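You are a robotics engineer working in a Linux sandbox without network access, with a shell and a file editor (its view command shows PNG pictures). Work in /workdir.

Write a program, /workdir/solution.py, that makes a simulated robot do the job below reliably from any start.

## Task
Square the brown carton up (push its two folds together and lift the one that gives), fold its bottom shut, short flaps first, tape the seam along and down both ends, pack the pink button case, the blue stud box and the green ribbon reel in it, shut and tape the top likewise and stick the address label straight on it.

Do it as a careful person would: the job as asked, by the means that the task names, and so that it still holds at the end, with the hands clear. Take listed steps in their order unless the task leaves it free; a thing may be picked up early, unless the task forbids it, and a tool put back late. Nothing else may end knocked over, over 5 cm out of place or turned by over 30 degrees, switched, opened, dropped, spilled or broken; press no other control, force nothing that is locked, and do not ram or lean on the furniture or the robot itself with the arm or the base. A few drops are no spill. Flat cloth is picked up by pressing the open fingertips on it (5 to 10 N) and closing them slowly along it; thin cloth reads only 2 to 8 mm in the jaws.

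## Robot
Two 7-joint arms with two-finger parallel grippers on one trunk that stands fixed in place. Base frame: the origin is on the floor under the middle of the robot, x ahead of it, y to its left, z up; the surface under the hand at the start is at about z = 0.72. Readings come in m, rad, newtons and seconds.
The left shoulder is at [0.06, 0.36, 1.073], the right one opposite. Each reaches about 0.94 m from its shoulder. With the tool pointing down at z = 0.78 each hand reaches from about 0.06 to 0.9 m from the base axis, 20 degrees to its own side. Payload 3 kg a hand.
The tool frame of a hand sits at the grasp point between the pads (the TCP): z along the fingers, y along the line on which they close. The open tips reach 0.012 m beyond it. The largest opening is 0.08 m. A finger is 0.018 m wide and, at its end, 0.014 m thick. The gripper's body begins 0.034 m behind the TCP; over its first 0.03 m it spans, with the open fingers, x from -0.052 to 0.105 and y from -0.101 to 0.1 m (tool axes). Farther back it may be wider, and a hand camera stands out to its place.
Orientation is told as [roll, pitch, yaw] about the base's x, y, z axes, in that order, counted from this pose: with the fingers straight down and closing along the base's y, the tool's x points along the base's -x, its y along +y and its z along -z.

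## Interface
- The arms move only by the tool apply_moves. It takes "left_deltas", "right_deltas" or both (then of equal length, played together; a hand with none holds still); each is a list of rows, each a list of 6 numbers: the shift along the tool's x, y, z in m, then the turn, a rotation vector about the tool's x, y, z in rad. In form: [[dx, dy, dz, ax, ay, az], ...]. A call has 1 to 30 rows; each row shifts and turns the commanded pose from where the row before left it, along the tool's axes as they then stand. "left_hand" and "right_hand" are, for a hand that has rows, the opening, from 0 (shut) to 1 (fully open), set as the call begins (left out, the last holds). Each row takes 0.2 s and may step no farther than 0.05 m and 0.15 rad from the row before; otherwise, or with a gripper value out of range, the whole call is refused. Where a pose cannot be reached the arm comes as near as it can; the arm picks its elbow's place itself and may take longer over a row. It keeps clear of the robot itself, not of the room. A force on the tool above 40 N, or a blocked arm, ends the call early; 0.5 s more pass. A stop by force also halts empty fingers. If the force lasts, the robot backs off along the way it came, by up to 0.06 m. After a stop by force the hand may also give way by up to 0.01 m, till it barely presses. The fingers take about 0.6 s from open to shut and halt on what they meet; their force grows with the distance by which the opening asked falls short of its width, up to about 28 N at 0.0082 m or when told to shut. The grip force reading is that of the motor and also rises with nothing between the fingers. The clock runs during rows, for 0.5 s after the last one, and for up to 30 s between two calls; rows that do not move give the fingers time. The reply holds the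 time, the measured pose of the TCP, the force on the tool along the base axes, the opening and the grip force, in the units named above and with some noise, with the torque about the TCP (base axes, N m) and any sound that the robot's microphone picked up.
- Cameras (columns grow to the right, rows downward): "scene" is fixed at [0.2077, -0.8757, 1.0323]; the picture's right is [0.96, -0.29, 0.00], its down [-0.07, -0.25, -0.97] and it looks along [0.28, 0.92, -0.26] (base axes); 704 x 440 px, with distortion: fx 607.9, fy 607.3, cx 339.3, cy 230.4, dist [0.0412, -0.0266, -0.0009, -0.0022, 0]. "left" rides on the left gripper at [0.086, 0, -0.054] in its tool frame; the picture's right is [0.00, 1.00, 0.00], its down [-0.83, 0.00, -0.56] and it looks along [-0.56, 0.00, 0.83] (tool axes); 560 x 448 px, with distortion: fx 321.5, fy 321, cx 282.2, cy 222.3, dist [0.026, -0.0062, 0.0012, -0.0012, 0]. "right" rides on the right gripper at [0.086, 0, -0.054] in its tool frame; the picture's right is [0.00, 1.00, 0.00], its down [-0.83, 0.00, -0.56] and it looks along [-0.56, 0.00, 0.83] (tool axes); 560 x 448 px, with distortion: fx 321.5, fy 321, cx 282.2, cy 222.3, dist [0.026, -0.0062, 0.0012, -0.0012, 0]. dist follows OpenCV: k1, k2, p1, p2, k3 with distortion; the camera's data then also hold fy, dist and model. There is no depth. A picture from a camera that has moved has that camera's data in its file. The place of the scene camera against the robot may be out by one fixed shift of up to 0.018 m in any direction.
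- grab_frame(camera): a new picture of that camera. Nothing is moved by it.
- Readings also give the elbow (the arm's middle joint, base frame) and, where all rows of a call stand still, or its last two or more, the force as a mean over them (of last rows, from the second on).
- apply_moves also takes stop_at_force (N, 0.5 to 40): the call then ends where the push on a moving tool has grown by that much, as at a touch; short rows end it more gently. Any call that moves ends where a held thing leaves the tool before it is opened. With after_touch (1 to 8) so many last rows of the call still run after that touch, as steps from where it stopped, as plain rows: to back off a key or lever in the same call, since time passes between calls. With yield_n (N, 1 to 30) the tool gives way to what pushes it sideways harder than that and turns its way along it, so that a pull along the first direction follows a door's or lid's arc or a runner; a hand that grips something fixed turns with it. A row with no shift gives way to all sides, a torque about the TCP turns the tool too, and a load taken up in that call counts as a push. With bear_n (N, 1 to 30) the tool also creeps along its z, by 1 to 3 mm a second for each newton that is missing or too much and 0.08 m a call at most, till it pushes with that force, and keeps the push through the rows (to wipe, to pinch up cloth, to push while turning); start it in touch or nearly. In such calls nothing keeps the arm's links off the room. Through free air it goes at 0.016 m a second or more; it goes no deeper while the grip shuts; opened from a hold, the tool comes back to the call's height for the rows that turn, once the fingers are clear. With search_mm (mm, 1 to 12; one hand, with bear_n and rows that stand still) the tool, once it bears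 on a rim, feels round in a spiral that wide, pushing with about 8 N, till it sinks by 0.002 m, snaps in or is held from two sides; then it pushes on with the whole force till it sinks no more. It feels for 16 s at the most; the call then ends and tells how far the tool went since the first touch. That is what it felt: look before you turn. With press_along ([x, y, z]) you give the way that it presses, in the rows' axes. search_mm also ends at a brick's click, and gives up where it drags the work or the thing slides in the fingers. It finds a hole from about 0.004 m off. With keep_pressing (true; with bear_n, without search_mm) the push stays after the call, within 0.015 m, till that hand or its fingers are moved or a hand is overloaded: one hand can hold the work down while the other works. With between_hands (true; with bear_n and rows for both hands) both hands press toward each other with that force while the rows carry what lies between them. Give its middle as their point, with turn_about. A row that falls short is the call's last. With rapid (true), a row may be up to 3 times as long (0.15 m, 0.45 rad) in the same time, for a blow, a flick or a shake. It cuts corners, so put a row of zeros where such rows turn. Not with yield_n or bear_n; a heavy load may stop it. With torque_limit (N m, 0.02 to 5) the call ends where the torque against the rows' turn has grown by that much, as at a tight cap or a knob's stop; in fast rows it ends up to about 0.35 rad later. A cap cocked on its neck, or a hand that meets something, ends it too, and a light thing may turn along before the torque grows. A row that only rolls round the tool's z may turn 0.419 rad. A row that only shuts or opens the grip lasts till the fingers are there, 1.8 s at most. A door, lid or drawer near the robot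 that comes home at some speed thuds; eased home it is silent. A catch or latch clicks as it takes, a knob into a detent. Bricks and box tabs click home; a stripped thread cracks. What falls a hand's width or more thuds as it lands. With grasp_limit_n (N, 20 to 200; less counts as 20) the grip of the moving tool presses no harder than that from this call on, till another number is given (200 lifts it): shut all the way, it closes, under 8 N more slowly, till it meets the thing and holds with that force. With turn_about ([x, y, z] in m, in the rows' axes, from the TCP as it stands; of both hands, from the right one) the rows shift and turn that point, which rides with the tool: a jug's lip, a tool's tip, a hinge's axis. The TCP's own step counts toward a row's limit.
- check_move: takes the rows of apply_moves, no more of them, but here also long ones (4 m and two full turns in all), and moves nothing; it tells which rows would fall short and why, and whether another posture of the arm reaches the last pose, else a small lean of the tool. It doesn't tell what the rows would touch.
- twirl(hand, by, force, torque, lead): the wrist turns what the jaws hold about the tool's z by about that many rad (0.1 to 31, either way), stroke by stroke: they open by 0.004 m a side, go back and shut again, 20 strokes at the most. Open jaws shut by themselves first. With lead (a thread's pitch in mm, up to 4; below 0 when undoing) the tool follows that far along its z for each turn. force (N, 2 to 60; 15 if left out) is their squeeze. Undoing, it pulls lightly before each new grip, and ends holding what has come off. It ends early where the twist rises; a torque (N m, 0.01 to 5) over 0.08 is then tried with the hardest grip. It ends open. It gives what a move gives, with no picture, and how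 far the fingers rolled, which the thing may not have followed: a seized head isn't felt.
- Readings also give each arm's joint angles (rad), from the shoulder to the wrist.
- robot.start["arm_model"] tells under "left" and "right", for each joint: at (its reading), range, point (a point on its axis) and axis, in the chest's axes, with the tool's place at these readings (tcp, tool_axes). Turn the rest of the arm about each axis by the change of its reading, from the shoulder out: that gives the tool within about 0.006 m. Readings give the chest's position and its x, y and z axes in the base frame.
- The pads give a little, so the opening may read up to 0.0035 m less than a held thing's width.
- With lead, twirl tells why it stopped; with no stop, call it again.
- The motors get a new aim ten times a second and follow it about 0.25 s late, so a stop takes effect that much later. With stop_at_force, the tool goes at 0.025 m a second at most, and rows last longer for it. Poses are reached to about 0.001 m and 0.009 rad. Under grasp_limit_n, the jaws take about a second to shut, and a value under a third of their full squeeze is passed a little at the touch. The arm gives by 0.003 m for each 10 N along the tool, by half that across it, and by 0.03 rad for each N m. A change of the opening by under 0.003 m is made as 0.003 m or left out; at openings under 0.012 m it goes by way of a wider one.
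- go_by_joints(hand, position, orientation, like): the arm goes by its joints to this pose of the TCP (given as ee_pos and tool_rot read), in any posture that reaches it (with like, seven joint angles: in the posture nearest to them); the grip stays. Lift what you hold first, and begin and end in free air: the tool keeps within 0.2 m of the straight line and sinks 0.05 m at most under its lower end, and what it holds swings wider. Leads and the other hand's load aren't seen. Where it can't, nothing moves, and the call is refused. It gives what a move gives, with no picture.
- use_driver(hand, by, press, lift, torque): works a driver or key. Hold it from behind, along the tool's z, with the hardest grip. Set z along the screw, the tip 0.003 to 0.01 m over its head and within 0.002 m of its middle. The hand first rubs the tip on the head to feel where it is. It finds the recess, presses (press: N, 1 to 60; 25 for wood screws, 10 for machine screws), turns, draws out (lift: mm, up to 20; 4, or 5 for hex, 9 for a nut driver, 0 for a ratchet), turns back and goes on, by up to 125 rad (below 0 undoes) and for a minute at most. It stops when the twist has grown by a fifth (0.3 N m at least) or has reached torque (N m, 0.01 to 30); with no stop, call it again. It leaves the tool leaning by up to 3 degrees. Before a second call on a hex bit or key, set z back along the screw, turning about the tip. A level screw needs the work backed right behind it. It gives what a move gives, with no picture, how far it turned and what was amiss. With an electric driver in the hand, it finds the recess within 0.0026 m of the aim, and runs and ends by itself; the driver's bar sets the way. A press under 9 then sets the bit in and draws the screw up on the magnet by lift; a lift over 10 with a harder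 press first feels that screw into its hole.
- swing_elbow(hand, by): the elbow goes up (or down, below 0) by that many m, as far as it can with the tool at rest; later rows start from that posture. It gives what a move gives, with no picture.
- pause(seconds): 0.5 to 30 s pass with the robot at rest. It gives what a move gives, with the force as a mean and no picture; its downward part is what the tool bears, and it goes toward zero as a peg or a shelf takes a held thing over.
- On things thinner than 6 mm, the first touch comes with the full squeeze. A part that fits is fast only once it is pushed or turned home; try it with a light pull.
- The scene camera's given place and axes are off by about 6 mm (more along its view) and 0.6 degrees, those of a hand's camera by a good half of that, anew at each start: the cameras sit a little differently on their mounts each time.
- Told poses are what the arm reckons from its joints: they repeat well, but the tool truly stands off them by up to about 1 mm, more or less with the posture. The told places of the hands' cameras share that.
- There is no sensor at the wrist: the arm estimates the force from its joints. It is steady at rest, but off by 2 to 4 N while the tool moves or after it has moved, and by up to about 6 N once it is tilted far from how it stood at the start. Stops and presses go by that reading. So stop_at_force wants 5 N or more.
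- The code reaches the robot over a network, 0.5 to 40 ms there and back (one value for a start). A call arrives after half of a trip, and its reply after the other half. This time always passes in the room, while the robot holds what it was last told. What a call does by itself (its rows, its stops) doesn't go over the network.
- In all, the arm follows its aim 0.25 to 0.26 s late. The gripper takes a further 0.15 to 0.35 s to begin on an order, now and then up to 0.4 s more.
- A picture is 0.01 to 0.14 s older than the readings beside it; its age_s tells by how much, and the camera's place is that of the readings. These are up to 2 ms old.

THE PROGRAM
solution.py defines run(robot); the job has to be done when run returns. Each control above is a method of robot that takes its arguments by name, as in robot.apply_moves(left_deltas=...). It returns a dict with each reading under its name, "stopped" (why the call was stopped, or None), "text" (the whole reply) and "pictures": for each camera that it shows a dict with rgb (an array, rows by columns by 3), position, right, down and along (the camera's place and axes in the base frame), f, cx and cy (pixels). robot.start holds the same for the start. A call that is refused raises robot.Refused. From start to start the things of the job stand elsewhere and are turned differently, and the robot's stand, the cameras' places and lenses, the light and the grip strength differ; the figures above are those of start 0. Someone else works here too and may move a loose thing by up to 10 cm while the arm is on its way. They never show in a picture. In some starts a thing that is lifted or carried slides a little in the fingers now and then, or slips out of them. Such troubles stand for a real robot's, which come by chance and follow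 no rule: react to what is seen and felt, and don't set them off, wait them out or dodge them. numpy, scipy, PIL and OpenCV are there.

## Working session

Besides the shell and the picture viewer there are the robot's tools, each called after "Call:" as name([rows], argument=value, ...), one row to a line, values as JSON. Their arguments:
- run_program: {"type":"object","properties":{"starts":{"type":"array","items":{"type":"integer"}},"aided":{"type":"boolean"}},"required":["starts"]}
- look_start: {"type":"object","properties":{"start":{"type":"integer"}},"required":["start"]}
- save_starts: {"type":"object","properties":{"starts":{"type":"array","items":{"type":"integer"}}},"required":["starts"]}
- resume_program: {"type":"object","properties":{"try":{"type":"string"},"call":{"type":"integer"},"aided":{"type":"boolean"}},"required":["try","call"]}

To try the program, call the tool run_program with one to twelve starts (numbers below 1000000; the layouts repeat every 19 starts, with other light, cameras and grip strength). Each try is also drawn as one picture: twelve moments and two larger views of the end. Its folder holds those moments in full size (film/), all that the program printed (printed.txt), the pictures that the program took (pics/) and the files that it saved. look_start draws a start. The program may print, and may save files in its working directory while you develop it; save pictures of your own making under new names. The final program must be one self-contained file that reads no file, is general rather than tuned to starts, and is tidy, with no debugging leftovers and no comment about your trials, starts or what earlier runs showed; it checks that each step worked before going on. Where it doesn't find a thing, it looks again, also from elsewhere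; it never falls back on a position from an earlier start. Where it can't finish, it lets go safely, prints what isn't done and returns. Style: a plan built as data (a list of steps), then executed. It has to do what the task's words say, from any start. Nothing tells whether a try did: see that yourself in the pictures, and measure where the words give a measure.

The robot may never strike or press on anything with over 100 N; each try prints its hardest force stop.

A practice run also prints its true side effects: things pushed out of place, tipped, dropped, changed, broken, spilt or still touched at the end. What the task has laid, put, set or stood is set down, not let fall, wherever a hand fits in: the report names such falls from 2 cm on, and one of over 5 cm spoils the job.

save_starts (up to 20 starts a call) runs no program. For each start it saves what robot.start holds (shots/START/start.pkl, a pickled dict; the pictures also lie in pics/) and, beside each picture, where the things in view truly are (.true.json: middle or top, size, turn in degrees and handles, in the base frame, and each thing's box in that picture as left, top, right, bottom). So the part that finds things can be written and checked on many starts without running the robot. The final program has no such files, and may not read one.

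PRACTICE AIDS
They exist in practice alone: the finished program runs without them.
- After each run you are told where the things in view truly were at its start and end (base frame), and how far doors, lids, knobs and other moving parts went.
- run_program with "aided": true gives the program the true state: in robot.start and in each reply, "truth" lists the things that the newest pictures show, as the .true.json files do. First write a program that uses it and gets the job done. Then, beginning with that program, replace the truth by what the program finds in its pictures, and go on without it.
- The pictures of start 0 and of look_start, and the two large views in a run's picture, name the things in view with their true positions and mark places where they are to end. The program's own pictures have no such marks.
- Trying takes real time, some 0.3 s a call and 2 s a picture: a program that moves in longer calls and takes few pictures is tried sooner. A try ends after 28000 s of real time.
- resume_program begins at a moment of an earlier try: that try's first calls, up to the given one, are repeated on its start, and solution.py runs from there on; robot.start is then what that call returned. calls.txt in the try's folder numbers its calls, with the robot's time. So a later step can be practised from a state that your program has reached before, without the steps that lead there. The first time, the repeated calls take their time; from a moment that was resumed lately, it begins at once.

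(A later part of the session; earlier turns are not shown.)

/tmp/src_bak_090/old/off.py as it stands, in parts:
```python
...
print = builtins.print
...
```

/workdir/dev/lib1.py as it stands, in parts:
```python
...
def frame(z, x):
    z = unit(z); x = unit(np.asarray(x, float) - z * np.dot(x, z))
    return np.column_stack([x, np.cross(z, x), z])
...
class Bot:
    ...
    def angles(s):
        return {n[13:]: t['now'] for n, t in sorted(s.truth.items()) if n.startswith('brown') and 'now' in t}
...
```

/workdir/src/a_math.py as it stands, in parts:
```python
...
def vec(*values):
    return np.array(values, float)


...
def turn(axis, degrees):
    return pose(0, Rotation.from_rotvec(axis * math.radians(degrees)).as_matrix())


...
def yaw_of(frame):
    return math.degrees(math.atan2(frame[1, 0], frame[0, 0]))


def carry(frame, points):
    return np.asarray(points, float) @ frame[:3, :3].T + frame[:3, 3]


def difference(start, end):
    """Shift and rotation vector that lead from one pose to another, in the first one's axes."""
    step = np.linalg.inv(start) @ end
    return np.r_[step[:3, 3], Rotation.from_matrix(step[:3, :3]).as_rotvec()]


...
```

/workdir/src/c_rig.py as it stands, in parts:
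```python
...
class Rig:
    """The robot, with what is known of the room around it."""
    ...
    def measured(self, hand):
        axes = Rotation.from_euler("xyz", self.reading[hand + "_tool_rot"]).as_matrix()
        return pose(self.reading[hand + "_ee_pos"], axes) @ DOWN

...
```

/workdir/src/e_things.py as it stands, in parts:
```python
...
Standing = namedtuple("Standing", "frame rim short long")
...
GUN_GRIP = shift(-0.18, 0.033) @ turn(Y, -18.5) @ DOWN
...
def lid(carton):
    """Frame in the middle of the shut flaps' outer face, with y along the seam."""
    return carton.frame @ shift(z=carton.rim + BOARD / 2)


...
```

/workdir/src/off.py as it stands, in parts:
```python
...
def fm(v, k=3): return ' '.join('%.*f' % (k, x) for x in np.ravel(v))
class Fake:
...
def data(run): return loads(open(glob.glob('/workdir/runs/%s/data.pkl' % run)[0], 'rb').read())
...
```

View /tmp/m.png

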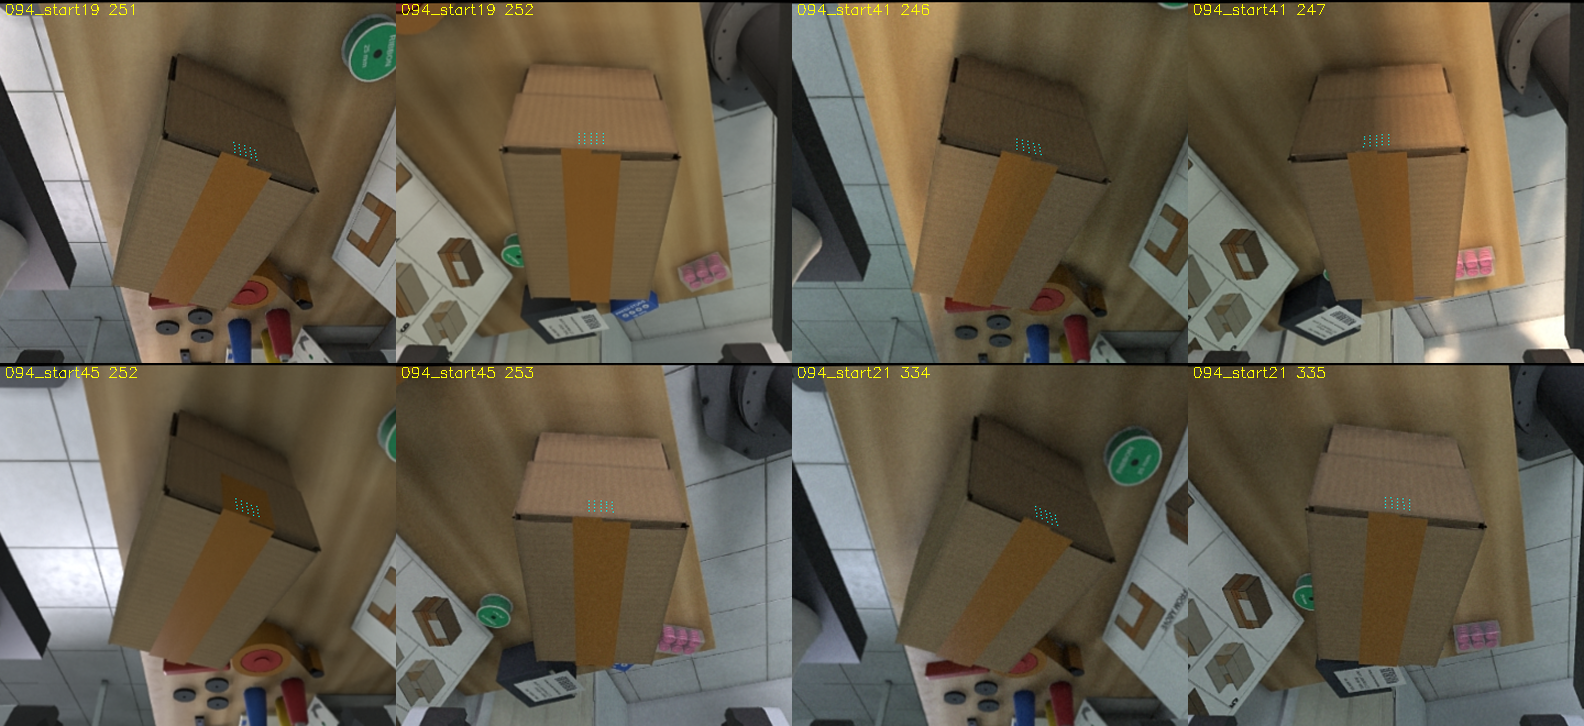

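```bash
cd /workdir; cat > /tmp/g.py <<'E'
exec(open('/workdir/src/off.py').read())
import re
def tapes(run,k=0):
    log=open('/workdir/runs/%s/log.txt'%run).read(); D=data(run); R=D['reps']
    a=[int(x) for x in re.findall(r'== (?:8|21) @(\d+)',log)][k]; b=min(int(x) for x in re.findall(r'== \d+ @(\d+)',log) if int(x)>a)
    L=[l for l in D['looks'] if l[1]=='held gun' and a<l[2][0]<b][0]; n0=L[2][0]
    tool=Rig(Fake(R[n0])).measured('right'); grip=turn(X,90)@np.linalg.inv(L[5].frame)@tool
    cl=[l for l in D['looks'] if l[1]=='carton' and l[0]=='find' and l[2][-1]<=a][-1]; est=Standing(cl[5].frame,cl[3].rim,90,90); tru=cl[4]
    t=D['truths'][n0]['red tape gun']
    print(run,'est-true',fm((np.linalg.inv(tru.frame)@est.frame)[:2,3]*1000,1),'%.1f'%yaw_of(np.linalg.inv(tru.frame)@est.frame),'shear %.1f'%cl[5].angles[-1],'grip',fm(difference(GUN_GRIP,grip)*(1000,1000,1000,57,57,57),1),'gunerr',fm((carry(L[5].frame,(-0.1415,0,-0.0505))-t['centre'])@est.frame[:3,:3]*1000,1),'F',R[n0]['right_gripper_force'])
    for n in range(n0,b):
        r=R[n]
        if r['control']=='apply_moves' and np.abs(vec(*r['right_ee_pos'])-R[n-1]['right_ee_pos']).max()>0.002:
            m=Rig(Fake(r)).measured('right'); ro=np.linalg.inv(lid(tru))@m@np.linalg.inv(grip)
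            if ro[2,3]<0.02: print('  ',n,'roller',fm(ro[:3,3]*1000,1),'F',fm(vec(*r['right_wrist_force'])@tru.frame[:3,:3],1),'e',fm((m-R[n+1]['aim']['right'])[:3,3]@tru.frame[:3,:3]*1000,1),'LF',fm(r['left_wrist_force'][2],0),(r.get('heard') or '').count('rip'),'snap'*('snap' in (r.get('heard') or '')))
    cl=[l for l in D['looks'] if l[1]=='carton' and l[0]=='find' and l[2][-1]>b][0]; d=np.linalg.inv(tru.frame)@cl[4].frame; print('   carton moved',fm(d[:2,3]*1000,1),'%.1f'%yaw_of(d))
if __name__=='__main__':
  for run in ('094_start19','094_start41','094_start45','092_start25'): tapes(run)
  tapes('094_start39')
E
cp /tmp/g.py /tmp/tp.py; python3 /tmp/g.py
```

```text
094_start19 est-true -0.2 0.5 0.4 shear 88.2 grip 0.2 0.0 -0.5 -0.0 -0.2 0.0 gunerr -0.5 0.2 -1.9 F 20.9
   203 roller -1.8 131.2 -41.9 F 1.1 0.5 -2.0 e -0.3 -0.1 0.2 LF 12 0 
   204 roller -2.1 119.8 -42.3 F 0.2 4.5 -4.2 e -0.3 1.1 0.9 LF 12 0 
   206 roller -1.3 82.4 10.9 F 1.9 1.9 3.7 e -0.6 0.5 2.1 LF 11 2 
   207 roller -0.9 80.0 11.0 F 0.3 1.9 2.8 e 0.2 0.5 1.9 LF 11 2 
   213 roller -1.0 51.1 10.7 F 1.0 2.9 5.6 e -0.8 0.3 2.3 LF 2 2 
   214 roller -0.3 -25.3 9.7 F -0.1 0.5 2.0 e -0.5 0.4 1.3 LF 2 4 
   215 roller 0.6 -87.7 9.8 F 0.6 2.4 -0.2 e -0.4 0.5 0.7 LF 1 4 
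   221 roller 0.1 -119.3 -43.7 F 0.6 -1.4 -3.2 e -1.1 -0.5 -0.2 LF 15 4 
   222 roller -0.7 -118.6 -42.9 F 0.6 -2.6 -4.2 e -1.3 -0.4 -0.3 LF 14 4 
   223 roller -0.4 -120.0 -43.0 F 1.4 -5.7 -2.1 e -1.6 -0.8 0.1 LF 14 0 snap
   carton moved -1.8 -0.2 0.5
094_start41 est-true 0.5 0.7 0.5 shear 88.9 grip -1.0 0.0 -0.0 0.0 -0.1 -0.0 gunerr -0.4 0.7 0.6 F 21.3
   202 roller -1.1 131.5 -42.2 F 3.6 0.1 -2.7 e 0.1 -0.0 -0.1 LF 10 0 
   203 roller -0.9 119.2 -42.7 F 3.8 4.4 -2.2 e -0.1 0.9 0.3 LF 10 0 
   205 roller -0.6 81.8 12.0 F 3.2 1.1 6.9 e -0.2 -0.1 3.2 LF 10 2 
   206 roller -0.4 79.8 11.9 F 2.7 0.7 6.4 e 0.5 -0.1 2.8 LF 10 2 
   211 roller 0.1 51.0 10.9 F 3.1 2.0 7.9 e 0.5 0.4 2.6 LF 1 2 
   212 roller 0.9 -25.4 9.9 F 2.4 1.9 3.9 e 0.4 0.2 1.6 LF 0 4 
   213 roller 1.5 -88.4 9.6 F 2.7 1.2 4.8 e -0.3 0.0 0.8 LF 0 3 
   219 roller 1.9 -119.9 -43.1 F 1.4 -0.1 -1.9 e 0.1 -1.1 0.6 LF 9 1 
   220 roller 1.5 -118.9 -42.1 F 2.8 -1.7 -3.0 e 0.0 -0.5 0.7 LF 8 1 
   221 roller 1.5 -119.0 -41.4 F 2.0 -3.6 -1.8 e -0.3 -1.1 1.1 LF 8 0 snap
   carton moved -2.0 -0.3 0.5
094_start45 est-true 0.4 -0.5 0.4 shear 88.5 grip -1.2 0.0 0.1 -0.0 -0.0 0.0 gunerr 0.5 0.1 -0.6 F 25.6
   206 roller 0.9 130.0 -42.1 F 2.4 -0.3 -0.5 e 0.9 -0.0 -0.1 LF 7 0 
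   207 roller 0.8 119.5 -42.3 F 2.0 4.5 0.3 e 0.5 1.6 0.9 LF 7 1 
   209 roller 1.0 81.3 10.9 F 1.3 2.4 6.3 e 0.6 0.6 2.0 LF 6 4 
   210 roller 1.1 79.3 10.9 F 1.6 0.0 2.9 e -0.2 0.3 1.9 LF 7 4 
   216 roller 0.6 49.6 10.8 F 2.1 2.8 4.9 e 0.3 0.5 2.7 LF -0 2 
   217 roller 2.2 -25.6 10.8 F 1.6 1.3 3.9 e 0.8 1.0 2.3 LF -2 4 
   218 roller 1.5 -88.9 10.6 F 4.1 3.4 0.0 e 0.6 0.6 1.7 LF -2 4 
   224 roller 1.7 -120.4 -42.8 F 2.3 -2.2 -0.8 e 0.1 -0.5 0.7 LF 11 4 
   225 roller 1.6 -119.8 -42.2 F 2.5 -0.6 -1.5 e 0.2 -0.5 0.5 LF 11 4 
   226 roller 2.2 -121.0 -41.8 F 2.2 -4.6 -0.2 e 0.4 -0.4 1.5 LF 10 0 snap
   carton moved -1.9 0.1 0.6
092_start25 est-true -0.5 -0.1 0.3 shear 88.8 grip -0.8 0.0 -1.2 0.0 -0.2 -0.0 gunerr -1.5 0.8 -0.5 F 34.3
   216 roller -2.8 130.6 -41.5 F 0.1 -0.8 -6.5 e -1.1 0.2 0.5 LF 11 0 
   217 roller -1.1 119.5 -42.7 F -0.1 4.2 -6.9 e -0.1 1.4 0.5 LF 10 1 
   219 roller -1.8 81.2 11.4 F -1.0 0.7 2.0 e -0.1 0.5 2.6 LF 9 4 
   220 roller -1.4 80.1 11.3 F 0.2 -1.0 1.2 e -0.5 0.0 2.3 LF 9 4 
   226 roller -1.1 50.9 11.2 F 0.6 0.2 5.2 e -0.2 -0.3 2.4 LF -0 2 
   227 roller -0.4 -25.4 10.9 F -0.3 -0.2 1.8 e -0.7 -0.2 1.7 LF -0 4 
   228 roller -0.1 -87.7 11.1 F 0.1 -0.2 -0.7 e -0.6 0.3 1.3 LF -1 4 
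   234 roller -0.4 -120.7 -43.9 F 0.4 -5.3 -5.4 e -1.4 -0.9 -0.0 LF 10 2 
   235 roller -0.2 -120.9 -43.8 F 0.5 -5.6 -6.1 e -1.4 -1.2 -0.6 LF 10 2 
   236 roller -0.2 -121.8 -43.3 F 0.0 -6.7 -4.4 e -1.2 -1.4 0.1 LF 10 0 snap
   carton moved -3.7 -0.6 1.2
094_start39 est-true -0.9 0.1 0.4 shear 88.9 grip -0.9 0.0 -0.8 -0.0 -0.2 0.0 gunerr -1.2 -0.1 0.3 F 41.2
   223 roller -3.6 130.8 -42.4 F -1.9 -0.0 -4.8 e -1.0 0.1 -0.4 LF 10 0 
   224 roller -2.9 119.9 -42.8 F -1.0 5.4 -6.7 e -0.5 1.3 0.4 LF 10 1 
   226 roller -2.5 81.3 11.5 F -1.6 2.0 3.1 e -0.7 0.3 2.7 LF 10 4 
   227 roller -2.6 80.2 11.5 F -1.0 1.7 2.4 e -0.9 -0.0 2.5 LF 10 4 
   234 roller -2.4 50.5 11.3 F -0.2 2.5 5.4 e -0.6 0.1 2.9 LF 0 2 
   235 roller -1.3 -24.4 11.0 F -1.9 1.7 2.8 e -0.8 0.5 1.7 LF -0 4 
   236 roller -0.4 -88.1 11.0 F -1.2 1.4 0.2 e -0.4 0.1 1.5 LF 0 4 
   242 roller -0.1 -121.3 -43.2 F -0.5 -2.6 -4.4 e -0.5 -1.7 0.6 LF 10 1 
   243 roller -0.9 -121.0 -43.3 F -1.5 -4.5 -5.3 e -1.2 -1.0 0.1 LF 10 1 
   244 roller -0.2 -121.7 -42.9 F -1.5 -6.2 -4.9 e -0.9 -0.9 0.8 LF 9 0 snap
   carton moved -1.7 -0.2 0.9
```

```bash
cd /workdir; ls src; wc -l src/*.py; cat src/f_motions.py
```

```text
a_math.py
b_arm.py
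c_rig.py
d_see.py
e_things.py
f_motions.py
g_layout.py
h_eyes.py
k_job.py
lg.sh
mk.sh
off.py
old
sum.sh
truth19.pkl
x_aided.py
y_log.py
   109 src/a_math.py
   169 src/b_arm.py
   347 src/c_rig.py
   235 src/d_see.py
   141 src/e_things.py
   346 src/f_motions.py
   144 src/g_layout.py
   189 src/h_eyes.py
   431 src/k_job.py
   137 src/off.py
    45 src/x_aided.py
   133 src/y_log.py
  2426 total


# ---------------------------------------------------------------- motions; each function gives its variants, the best first

SQUEEZE = 0.0055
PALM_LEANS = (12, 16, 6)
SQUARED = shift(y=-0.045)
OVER_THE_TOP = (108, 115, 122, 130)
REEL_PITCH = 10
AT_CARTON = ("carton",)


def drag_motions(start, end):
    """Both hands press on the flat carton and slide it over the table."""
    for ahead, lean in ((0, 0), (0.03, 0), (0.06, 0), (0.06, 15)):
        def press(frame, lift=0.0):
            return {"left": pointing(frame @ shift(0, 0.05, 0.006 + lift), -90),
                    "right": pointing(frame @ shift(ahead, -0.2, 0.009 + lift) @ turn(X, lean), -90)}

        yield Motion([Leg([press(start, 0.12), press(start, 0.02)], gap=0.048), Leg([press(start)], 0.003),
                      Leg([press(blend(start, end, part)) for part in np.linspace(0.2, 1, 5)], 0.008),
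                      Leg([press(end, 0.12)])], AT_CARTON)


def fold_finger(flat, angle, reach, lean):
    """The right fingertips' edge at the fold that gives, when its wall has been turned up by the angle."""
    along = RIGHT_FOLD + SHORT_WALL + np.interp(angle, (66, 100), (0, SQUARED[1, 3])) - reach * cos(angle)
    return {"right": pointing(flat @ shift(0, along, BOARD + reach * sin(angle)) @ turn(X, lean), -90, FINGER_HALF_WIDTH)}


def square_motions(flat):
    """The folds are pushed together; the right one gives and is lifted over the top, so that it springs back square.

    The left hand stays till the right one presses from above; the wall that rises against it shifts the carton.
    """
    def left(along, height, lean=5):
        return {"left": pointing(flat @ shift(0, LEFT_FOLD + along, height) @ turn(X, -lean), -90, -FINGER_HALF_WIDTH)}

    def right(angle, reach, lean=20, lift=0.0):
        return fold_finger(raised(flat, lift), angle, reach, lean)

    yield Motion([
        Leg([left(0.01, height) | right(0, 0.151, 14, height) for height in (0.13, 0.02)], gap=0.048),
        Leg([left(0.01, 0.004) | right(0, 0.151, 14, 0.0035)], 0.004),
        Leg([left(-0.005, 0.0035) | right(0, 0.135, 14, 0.003)], CREEP),
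        Leg([left(-0.005, 0.0035) | right(5, 0.135, 16), left(-0.004, 0.0035) | right(10, 0.136, 18),
             left(-0.002, 0.004, 6) | right(20, 0.139), left(0, 0.0045, 8) | right(30, 0.14)], 0.004),
        Leg([left(0, 0.006, 9) | right(42, 0.1405), left(-0.002, 0.009, 11) | right(55, 0.141),
             left(-0.003, 0.0125, 12) | right(66, 0.1415)], 0.006),
        Leg([right(80, 0.143), right(90, 0.144), right(102, 0.144)], 0.003), Leg([right(102, 0.137)], CREEP),
        Leg([left(0.012, 0.0125, 12)], 0.004), Leg([left(0.03, 0.12, 12), left(0.08, 0.22, 12)]),
        *(Leg([right(angle, 0.1375, 20 - (angle - 100) / 3)], 0.006) for angle in OVER_THE_TOP),
        Leg([right(125, 0.16, 12), right(100, 0.165), right(100, 0.25)], 0.012)], AT_CARTON)


def palms(body, point, spin, depth, lean):
    """Both hands' fingertips on the short walls of a body; the wrists lean that far toward the spin from its z."""
    result = {}
    for hand in HANDS:
        wall = body @ shift(point[0], SIDE[hand] * HALF_LENGTH, point[1]) @ turn(Y, spin - 90) @ turn(X, 90 * SIDE[hand])
        result[hand] = wall @ shift(FINGER_HALF_WIDTH, 0, depth) @ turn(Y, -lean) @ fingertip(FINGER_HALF_WIDTH)
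    return result


def squeezed_carry(bodies, point, spin, lean, gap):
    """Takes a body between both hands at its first pose and sets it down at its last; the second leg is the squeeze."""
    def at(body, depth):
        return palms(body, point, spin, depth, lean)

    first, last = bodies[0], bodies[-1]
    return Motion([Leg([at(raised(first, 0.09), -0.032), at(first, -0.028)], gap=gap),
                   Leg([at(first, -0.012), at(first, SQUEEZE)], 0.003),
                   Leg([at(body, SQUEEZE) for body in bodies[1:-1]], 0.01),
                   Leg([at(last, SQUEEZE), at(last, -0.008)], 0.004),
                   Leg([at(last, -0.022), at(raised(last, 0.1), -0.03)])], AT_CARTON)


def quarter_turn(start, end, half_x, half_z, lift):
    """Poses of a body's middle while it is tipped away from the robot, just clear of the table."""
    def at(angle, above):
        return raised(blend(start, end, angle / 90), above + half_z * cos(angle) + half_x * sin(angle)) @ turn(Y, angle)

    return [at(0, 0)] + [at(angle, lift) for angle in range(0, 91, 10)] + [at(90, 0)]


def stand_motions(start, end):
    """The lying tube is stood on its top flaps."""
    bodies = quarter_turn(start, end, HALF_TUBE, HALF_WIDTH, 0.012)
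    return (squeezed_carry(bodies, (-0.025, height), spin, lean, 0.04)
            for lean in PALM_LEANS for height, spin in ((0.029, -25), (0.032, -33), (0.035, -40)))


def lay_motions(start, end):
    """The carton, taped bottom up, is laid on its side with its open end toward the robot."""
    bodies = quarter_turn(start, end, HALF_WIDTH, (BOTTOM_UP + BOARD / 2) / 2, 0.012)
    return (squeezed_carry(bodies, (-0.05, 0.056), spin, lean, 0.014) for lean in PALM_LEANS for spin in (-75, -85, -65))


def raise_motions(start, end):
    """One hand pinches the upper flap of the lying carton and turns it upright."""
    half = (BOTTOM_UP + BOARD / 2) / 2
    bodies = quarter_turn(start, end, half, HALF_WIDTH, 0.02)
    for slant, spin, hand in itertools.product((30, 15, 45, 0), (90, -90), HANDS):
        grip = shift(0.016 - half, 0, HALF_WIDTH - BOARD / 2) @ turn(Z, -SIDE[hand] * slant) @ turn(Y, 90) @ turn(Z, spin)
        first, last = bodies[0] @ grip, raised(bodies[-1] @ grip, 0.006)
        yield Motion([Leg([{hand: raised(first, 0.03) @ shift(z=-0.07)}, {hand: first @ shift(z=-0.045)}], gap=0.034),
                      Leg([{hand: first}], 0.01), Leg([{hand: first}], gap=0, hold=1),
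                      Leg([{hand: body @ grip} for body in bodies[1:-1]], 0.012), Leg([{hand: last}], 0.004),
                      Leg([{hand: last}], gap=0.03, hold=1), Leg([{hand: last @ shift(z=-0.08)}])], AT_CARTON, hand)


def turned(frame, heading):
    return place(*frame[:3, 3], yaw_of(heading))


def push_motions(carton, goal):
    """The standing carton is slid and turned between the fingertips, which keep clear of short flaps that stand up."""
    bodies = [blend(carton.frame, goal, part) for part in np.linspace(0, 1, 6)]
    leans = (62,) if np.min(carton.short) > 60 else (25, 12)
    return (squeezed_carry(bodies, (0, carton.rim - 0.04), spin, lean, 0.06) for lean in leans for spin in (25, 0, 40))


def tuck_motions(carton):
    """Both short flaps are folded in, well past square, and held there."""
    def at(inward, height):
        return {hand: pointing(hinge(carton, 90 * SIDE[hand]) @ shift(-inward, 0, height), -90 * SIDE[hand], 0, -0.055 * SIDE[hand])
                for hand in HANDS}

    arc = [at(reach * sin(angle), reach * cos(angle)) for angle, reach in ((0, .05), (20, .048), (40, .045), (60, .04), (75, .037))]
    deepest = at(0.024, -0.033) if carton.rim == BOTTOM_UP else at(0.029, -0.028)
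    yield Motion([Leg([at(-0.025, 0.11), at(-0.025, 0.05)], gap=FULL_GAP),
                  Leg(arc + [at(0.035, 0), at(0.033, -0.018), deepest], 0.007, hold=8),
                  Leg([at(0.035, -0.015), at(0.04, 0), at(0.04, 0.04), at(0.02, 0.11)], 0.015)], AT_CARTON)


def long_flap_motions(carton, face, leans, entry, fold, hold, leave):
    """Each hand folds a long flap, from outside (face 1) or inside (-1), through (angle, reach, off) stations."""
    for lean, sides, far_spin in itertools.product(leans, ((180, 0), (0, 180)), (0, 180)):
        def at(angle, reach, off, lift=0.0):
            result = {}
            for hand, side in zip(HANDS, sides):
                axes = turn(Y, lean + max(angle, 0) / 10) @ turn(Z, side or far_spin)
                corner = FINGER_HALF_WIDTH * np.clip(8 * face * vec(cos(angle), 0, sin(angle)) @ axes[:3, 0], -1, 1)
                point = raised(hinge(carton, side), lift) @ on_flap(angle, reach, face * (off + BOARD / 2))
                result[hand] = pointing(point @ axes, 0, corner)
            return result

        yield Motion([Leg([at(*entry[0], lift=0.05)] + [at(*station) for station in entry], gap=0.048),
                      Leg([at(*station) for station in fold], 0.01, hold=hold),
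                      Leg([at(*station) for station in leave], 0.015)], AT_CARTON)


def close_motions(carton):
    """The long flaps are folded down onto the short ones and held there."""
    first = min(np.min(carton.long), 10) - 2
    fold = [(angle, 0.05 - max(angle, 0) / 18000, 0) for angle in np.linspace(first, 90, 9)] + [(90, 0.045, -0.003)]
    return long_flap_motions(carton, 1, (39, 33), [(first, 0.075, 0.022), (first, 0.055, 0.014)], fold, 9,
                             [(70, 0.045, 0), (50, 0.045, 0), (30, 0.05, 0), (20, 0.1, 0.01)])


def spread_motions(carton):
    """The long flaps are folded outward, so that a hand can reach down between them."""
    return long_flap_motions(carton, -1, (36, 29), [(0, 0.09, 0.02), (0, 0.055, 0.02)],
                             [(angle, 0.052, 0) for angle in range(0, -106, -15)], 4,
                             [(-90, 0.055, 0), (-60, 0.06, 0.003), (-30, 0.09, 0.008), (-20, 0.13, 0.008)])


def ways_to_take(name):
    """Grips counted from the middle of one of the goods, with the fingers' play, the thing's spin and the hand.

    A box is taken aslant near one end: under an upright hand, its other end then reaches down to the carton's floor.
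    """
    half = GOODS[name]
    grips = [pointing(shift(0.014 - half[0], 0, half[2] - 0.014) @ turn(Y, -pitch)) for pitch in (24, 12, 0)]
    if name == REEL:
        grips = [pointing(shift(z=half[2] - 0.016) @ turn(Y, pitch)) for pitch in (REEL_PITCH, 0, 22)]
    return itertools.product(grips, (0.01, 0.005), range(0, 360, 30 if name == REEL else 180), HANDS)


def take_legs(name, hand, tool, play):
    return [Leg([{hand: raised(tool, 0.13)}, {hand: raised(tool, 0.035)}], gap=2 * GOODS[name][1] + 2 * play),
            Leg([{hand: tool}], 0.008), Leg([{hand: tool}], gap=0, hold=1)]


def pick_motions(name, frame):
    """Takes one of the goods for packing; the note names the hand and the grip."""
    for grip, play, spin, hand in ways_to_take(name):
        tool = frame @ turn(Z, spin) @ grip
        yield Motion(take_legs(name, hand, tool, play) + [Leg([{hand: raised(tool, 0.15)}])], (name,), (hand, grip))


def transfer_motions(name, start, end, lift):
    """Carries one of the goods to another place on the table, no higher than the lift."""
    for grip, play, spin, hand in ways_to_take(name):
        tools = [blend(start, end, part) @ turn(Z, spin) @ grip for part in np.linspace(0, 1, 5)]
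        last = raised(tools[-1], 0.002)
        yield Motion(take_legs(name, hand, tools[0], play) + [
            Leg([{hand: raised(tool, lift)} for tool in tools] + [{hand: raised(last, 0.012)}]), Leg([{hand: last}], 0.005),
            Leg([{hand: last}], gap=2 * GOODS[name][1] + 0.012, hold=1), Leg([{hand: raised(last, 0.13)}])], (name,), hand)


def slide_motions(name, start, end):
    """Presses the fingertips on one of the goods and slides it, where they find no room beside it."""
    for lean, spin, hand in itertools.product((0, -25, 25), range(0, 360, 45), HANDS):
        def at(part, height):
            top = blend(start, end, part) @ shift(z=GOODS[name][2] + height) @ turn(Z, spin)
            return {hand: pointing(top @ turn(Y, lean), 0, -FINGER_HALF_WIDTH * np.sign(lean))}

        yield Motion([Leg([at(0, 0.12), at(0, 0.012)], gap=0.02), Leg([at(0, -0.004)], CREEP),
                      Leg([at(part, -0.004) for part in np.linspace(0.25, 1, 4)], 0.004), Leg([at(1, 0.12)])], (name,))


def pack_motions(name, carton, ends, hand, grip):
    """Lowers a box to one of the carton's ends, or the reel onto the boxes, between the short flaps' ways; the note names the end."""
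    half = GOODS[name]
    corners = carry(pointing(np.eye(4)) @ np.linalg.inv(grip), list(itertools.product(*zip(-half, half))))
    along = max(HALF_LENGTH - BOARD - 0.002 - corners[:, 0].max(), 0.016)
    entry, inside, pitch = (0.008, 0.001, REEL_PITCH) if name == REEL else (max(along - 0.012, 0.018), along, 0)
    for end in ends:
        def at(offset, height):
            return {hand: pointing(carton.frame @ turn(Z, 90 * end) @ shift(offset, 0, height) @ turn(Y, pitch))}

        yield Motion([Leg([at(entry, 0.24), at(entry, 0.1)], 0.015), Leg([at(entry, 0.072), at(inside, 0.066), at(inside, 0.06)], 0.005),
                      Leg([at(inside, 0.06)], gap=2 * half[1] + 0.012, hold=1), Leg([at(inside, 0.1), at(entry, 0.22)], 0.015)],
                     AT_CARTON, end)


def put_back_motions(hand, tool, gap, work):
    last = {hand: raised(tool, 0.001)}
    for height in (0.15, 0.08):
        high = {hand: raised(tool, height)}
        yield Motion([Leg([high, {hand: raised(tool, 0.02)}]), Leg([last], 0.004), Leg([last], gap=gap, hold=1), Leg([high])], (work,))


def gun_motions(gun, gap):
    """Goes down to the gun's handle, takes or lets go of it, and rises again."""
    def at(height, ahead=0.0):
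        return {"right": raised(gun @ shift(ahead) @ GUN_GRIP, height)}

    for ahead in (0, 0.06):
        yield Motion([Leg([at(0.2, ahead), at(0.08)], gap=None if gap else 0.05), Leg([at(0.02)]), Leg([at(0)], 0.003),
                      Leg([at(0)], gap=gap, hold=1), Leg([at(0.08), at(0.2, ahead)])], ("gun", "table"), ("right", GUN_GRIP))


ROLLER = 0.012
ON_WALL = HALF_LENGTH + ROLLER
TAIL = 0.042
TACK = [(ON_WALL + 0.015, 0.04, 96), (ON_WALL + 0.01, -TAIL, 96), (ON_WALL - 0.0065, -TAIL, 96)]
CLIMB = [(ON_WALL - 0.008, 0, 96), (0.111, 0.006, 96), (0.106, 0.009, 96), (0.098, 0.009, 95), (0.08, 0.009, 85)]
ALONG = [(0.06, 0.009, 65), (0.03, 0.008, 50), (-0.09, 0.008, 38)]
DESCEND = [(-HALF_LENGTH, 0.009, 35), (-0.116, 0.007, 35), (-ON_WALL, 0.001, 35), (-ON_WALL, -0.006, 35),
           (0.0027 - ON_WALL, -0.012, 35), (0.0027 - ON_WALL, -TAIL, 35)]
CUT = [(0.0027 - ON_WALL, -TAIL, slope) for slope in (46, 50, 54, 58)]
LEAVE = [(-0.13, -0.04, 54), (-0.125, 0.02, 56), (-0.03, 0.1, 60)]


def roller_poses(carton, grip, stations):
    """Stations are (place along the seam, height over the lid, slope of the gun) of the roller."""
    return [{"right": lid(carton) @ shift(0, along, height) @ turn(Z, 90) @ turn(Y, slope) @ turn(X, 90) @ grip}
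            for along, height, slope in stations]


def holder(carton, along, heading, lean, height):
    """The left hand with a finger on either long flap, beside the tape."""
    point = lid(carton) @ shift(0, along, height) @ turn(Z, heading) @ turn(Y, lean)
    return {"left": pointing(point, 180, FINGER_HALF_WIDTH)}


def gun_look_motions(carton):
    """The left hand's camera looks at the gun's handle, across the fingers that hold it, where the tape begins."""
    first, *onward = (each["right"] for each in roller_poses(carton, GUN_GRIP, TACK + CLIMB + ALONG + DESCEND + CUT))
    handle = carry(first @ np.linalg.inv(GUN_GRIP), (-0.23, 0.033, 0))
    for tilt, heading in itertools.product((80, 65), (-90, -75, -105, -60)):
        yield Motion([Leg([{"left": viewpoint(handle, 0.3, tilt, yaw_of(carton.frame) + heading), "right": first}])],
                     AT_CARTON, None, {"right": onward})


def tape_start_motions(carton, grip):
    """The left hand holds the flaps shut while the tape is tacked to the near end and drawn up onto the lid."""
    onward = {"right": [each["right"] for each in roller_poses(carton, grip, ALONG + DESCEND + CUT + LEAVE)]}
    tack = roller_poses(carton, grip, TACK)
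    for heading, lean in ((225, 25), (215, 20), (215, 28), (210, 35)):
        def hold(height):
            return holder(carton, -0.05, heading, lean, height)

        yield Motion([Leg([hold(0.08) | tack[0]]), Leg([hold(0.08), hold(0.01)], 0.015, FULL_GAP), Leg([hold(-0.005)], 0.005),
                      Leg(tack[1:2], 0.012), Leg(tack[2:], 0.004, hold=0.5), Leg(roller_poses(carton, grip, CLIMB), 0.004),
                      Leg([hold(0.03), {"left": shift(-0.02, 0.03) @ hold(0.08)["left"]}], 0.015)], AT_CARTON, None, onward)


def tape_end_motions(carton, grip):
    """The left hand holds the carton from behind the gun while the tape is rolled down the far end and cut."""
    for heading, lean in ((90, 30), (90, 40), (105, 25), (75, 35)):
        def hold(height):
            return holder(carton, 0.06, heading, lean, height)

        yield Motion([Leg([hold(0.08) | roller_poses(carton, grip, ALONG)[-1]]), Leg([hold(0.08), hold(0.01)], 0.015, FULL_GAP),
                      Leg([hold(-0.005)], 0.005), Leg(roller_poses(carton, grip, DESCEND), 0.004),
                      *(Leg([each], 0.004) for each in roller_poses(carton, grip, CUT)),
                      Leg(roller_poses(carton, grip, LEAVE[:2]), 0.01), Leg([hold(0.03), {"left": shift(0, 0.05) @ hold(0.1)["left"]}]),
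                      Leg(roller_poses(carton, grip, LEAVE[2:]))], AT_CARTON)


def label_grip(spin):
    return shift(0.016 - LABEL_HALF[0], 0, 0.005) @ turn(Y, 135) @ turn(Z, spin) @ fingertip()


def peel_motions(label):
    """Pinches the end of the label that juts out of the feeder and peels it off; the note is the hand's spin."""
    for spin in (90, -90):
        def at(ahead, lift, back=0.0):
            return {"left": label @ shift(ahead, 0, lift) @ label_grip(spin) @ shift(z=-back)}

        yield Motion([Leg([at(0, 0.03, 0.05), at(0, 0, 0.03)], gap=0.036), Leg([at(0, 0)], 0.006), Leg([at(0, 0)], gap=0, hold=1),
                      Leg([at(0.002, 0.02), at(0.008, 0.05), at(0.02, 0.12)], 0.005)], ("feeder", "table"), spin)


def stick_motions(carton, spin):
    """Trails the hanging label onto the lid, along the seam, and lets go; the note is where it then lies."""
    hanging = 2 * LABEL_HALF[0] - 0.016
    for aside, heading in itertools.product((-0.025, 0.025), (-90, 90)):
        target = lid(carton) @ shift(aside) @ turn(Z, heading)

        def at(height, back=0.0):
            along = LABEL_HALF[0] - math.sqrt(hanging ** 2 - min(height, 0.08) ** 2) - back
            return {"left": target @ shift(along, 0, height) @ turn(Y, 135) @ turn(Z, spin) @ fingertip()}

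        yield Motion([Leg([at(0.16), at(0.09)], 0.015), Leg([at(height) for height in (0.08, 0.07, 0.055, 0.04, 0.025, 0.012)], 0.005),
                      Leg([at(0.017)], gap=0.012, hold=1), Leg([at(0.017, 0.04)], 0.004),
                      Leg([{"left": raised(at(0.017, 0.05)["left"], 0.08)}])], AT_CARTON, target)


def press_motions(label):
    """Dabs the label down all over with the fingertips."""
    for spin, hand in itertools.product((0, 180), HANDS):
        def at(along, height):
            return {hand: pointing(label @ shift(along, 0, height), spin)}

        dabs = [at(along, height) for along in (0, 0.023, 0.046, -0.023, -0.046) for height in (0.008, -0.003, -0.003, 0.008)]
        yield Motion([Leg([at(0, 0.08), at(0, 0.02)], gap=0.03), Leg(dabs, 0.005), Leg([at(0, 0.1)])], AT_CARTON)


def look_motions(target, distance, views):
    """Views are {hand: (tilt, heading)} of cameras that look at the target."""
    for view in views:
        yield Motion([Leg([{hand: viewpoint(target, distance, *angles) for hand, angles in view.items()}], gap=FULL_GAP)])
```

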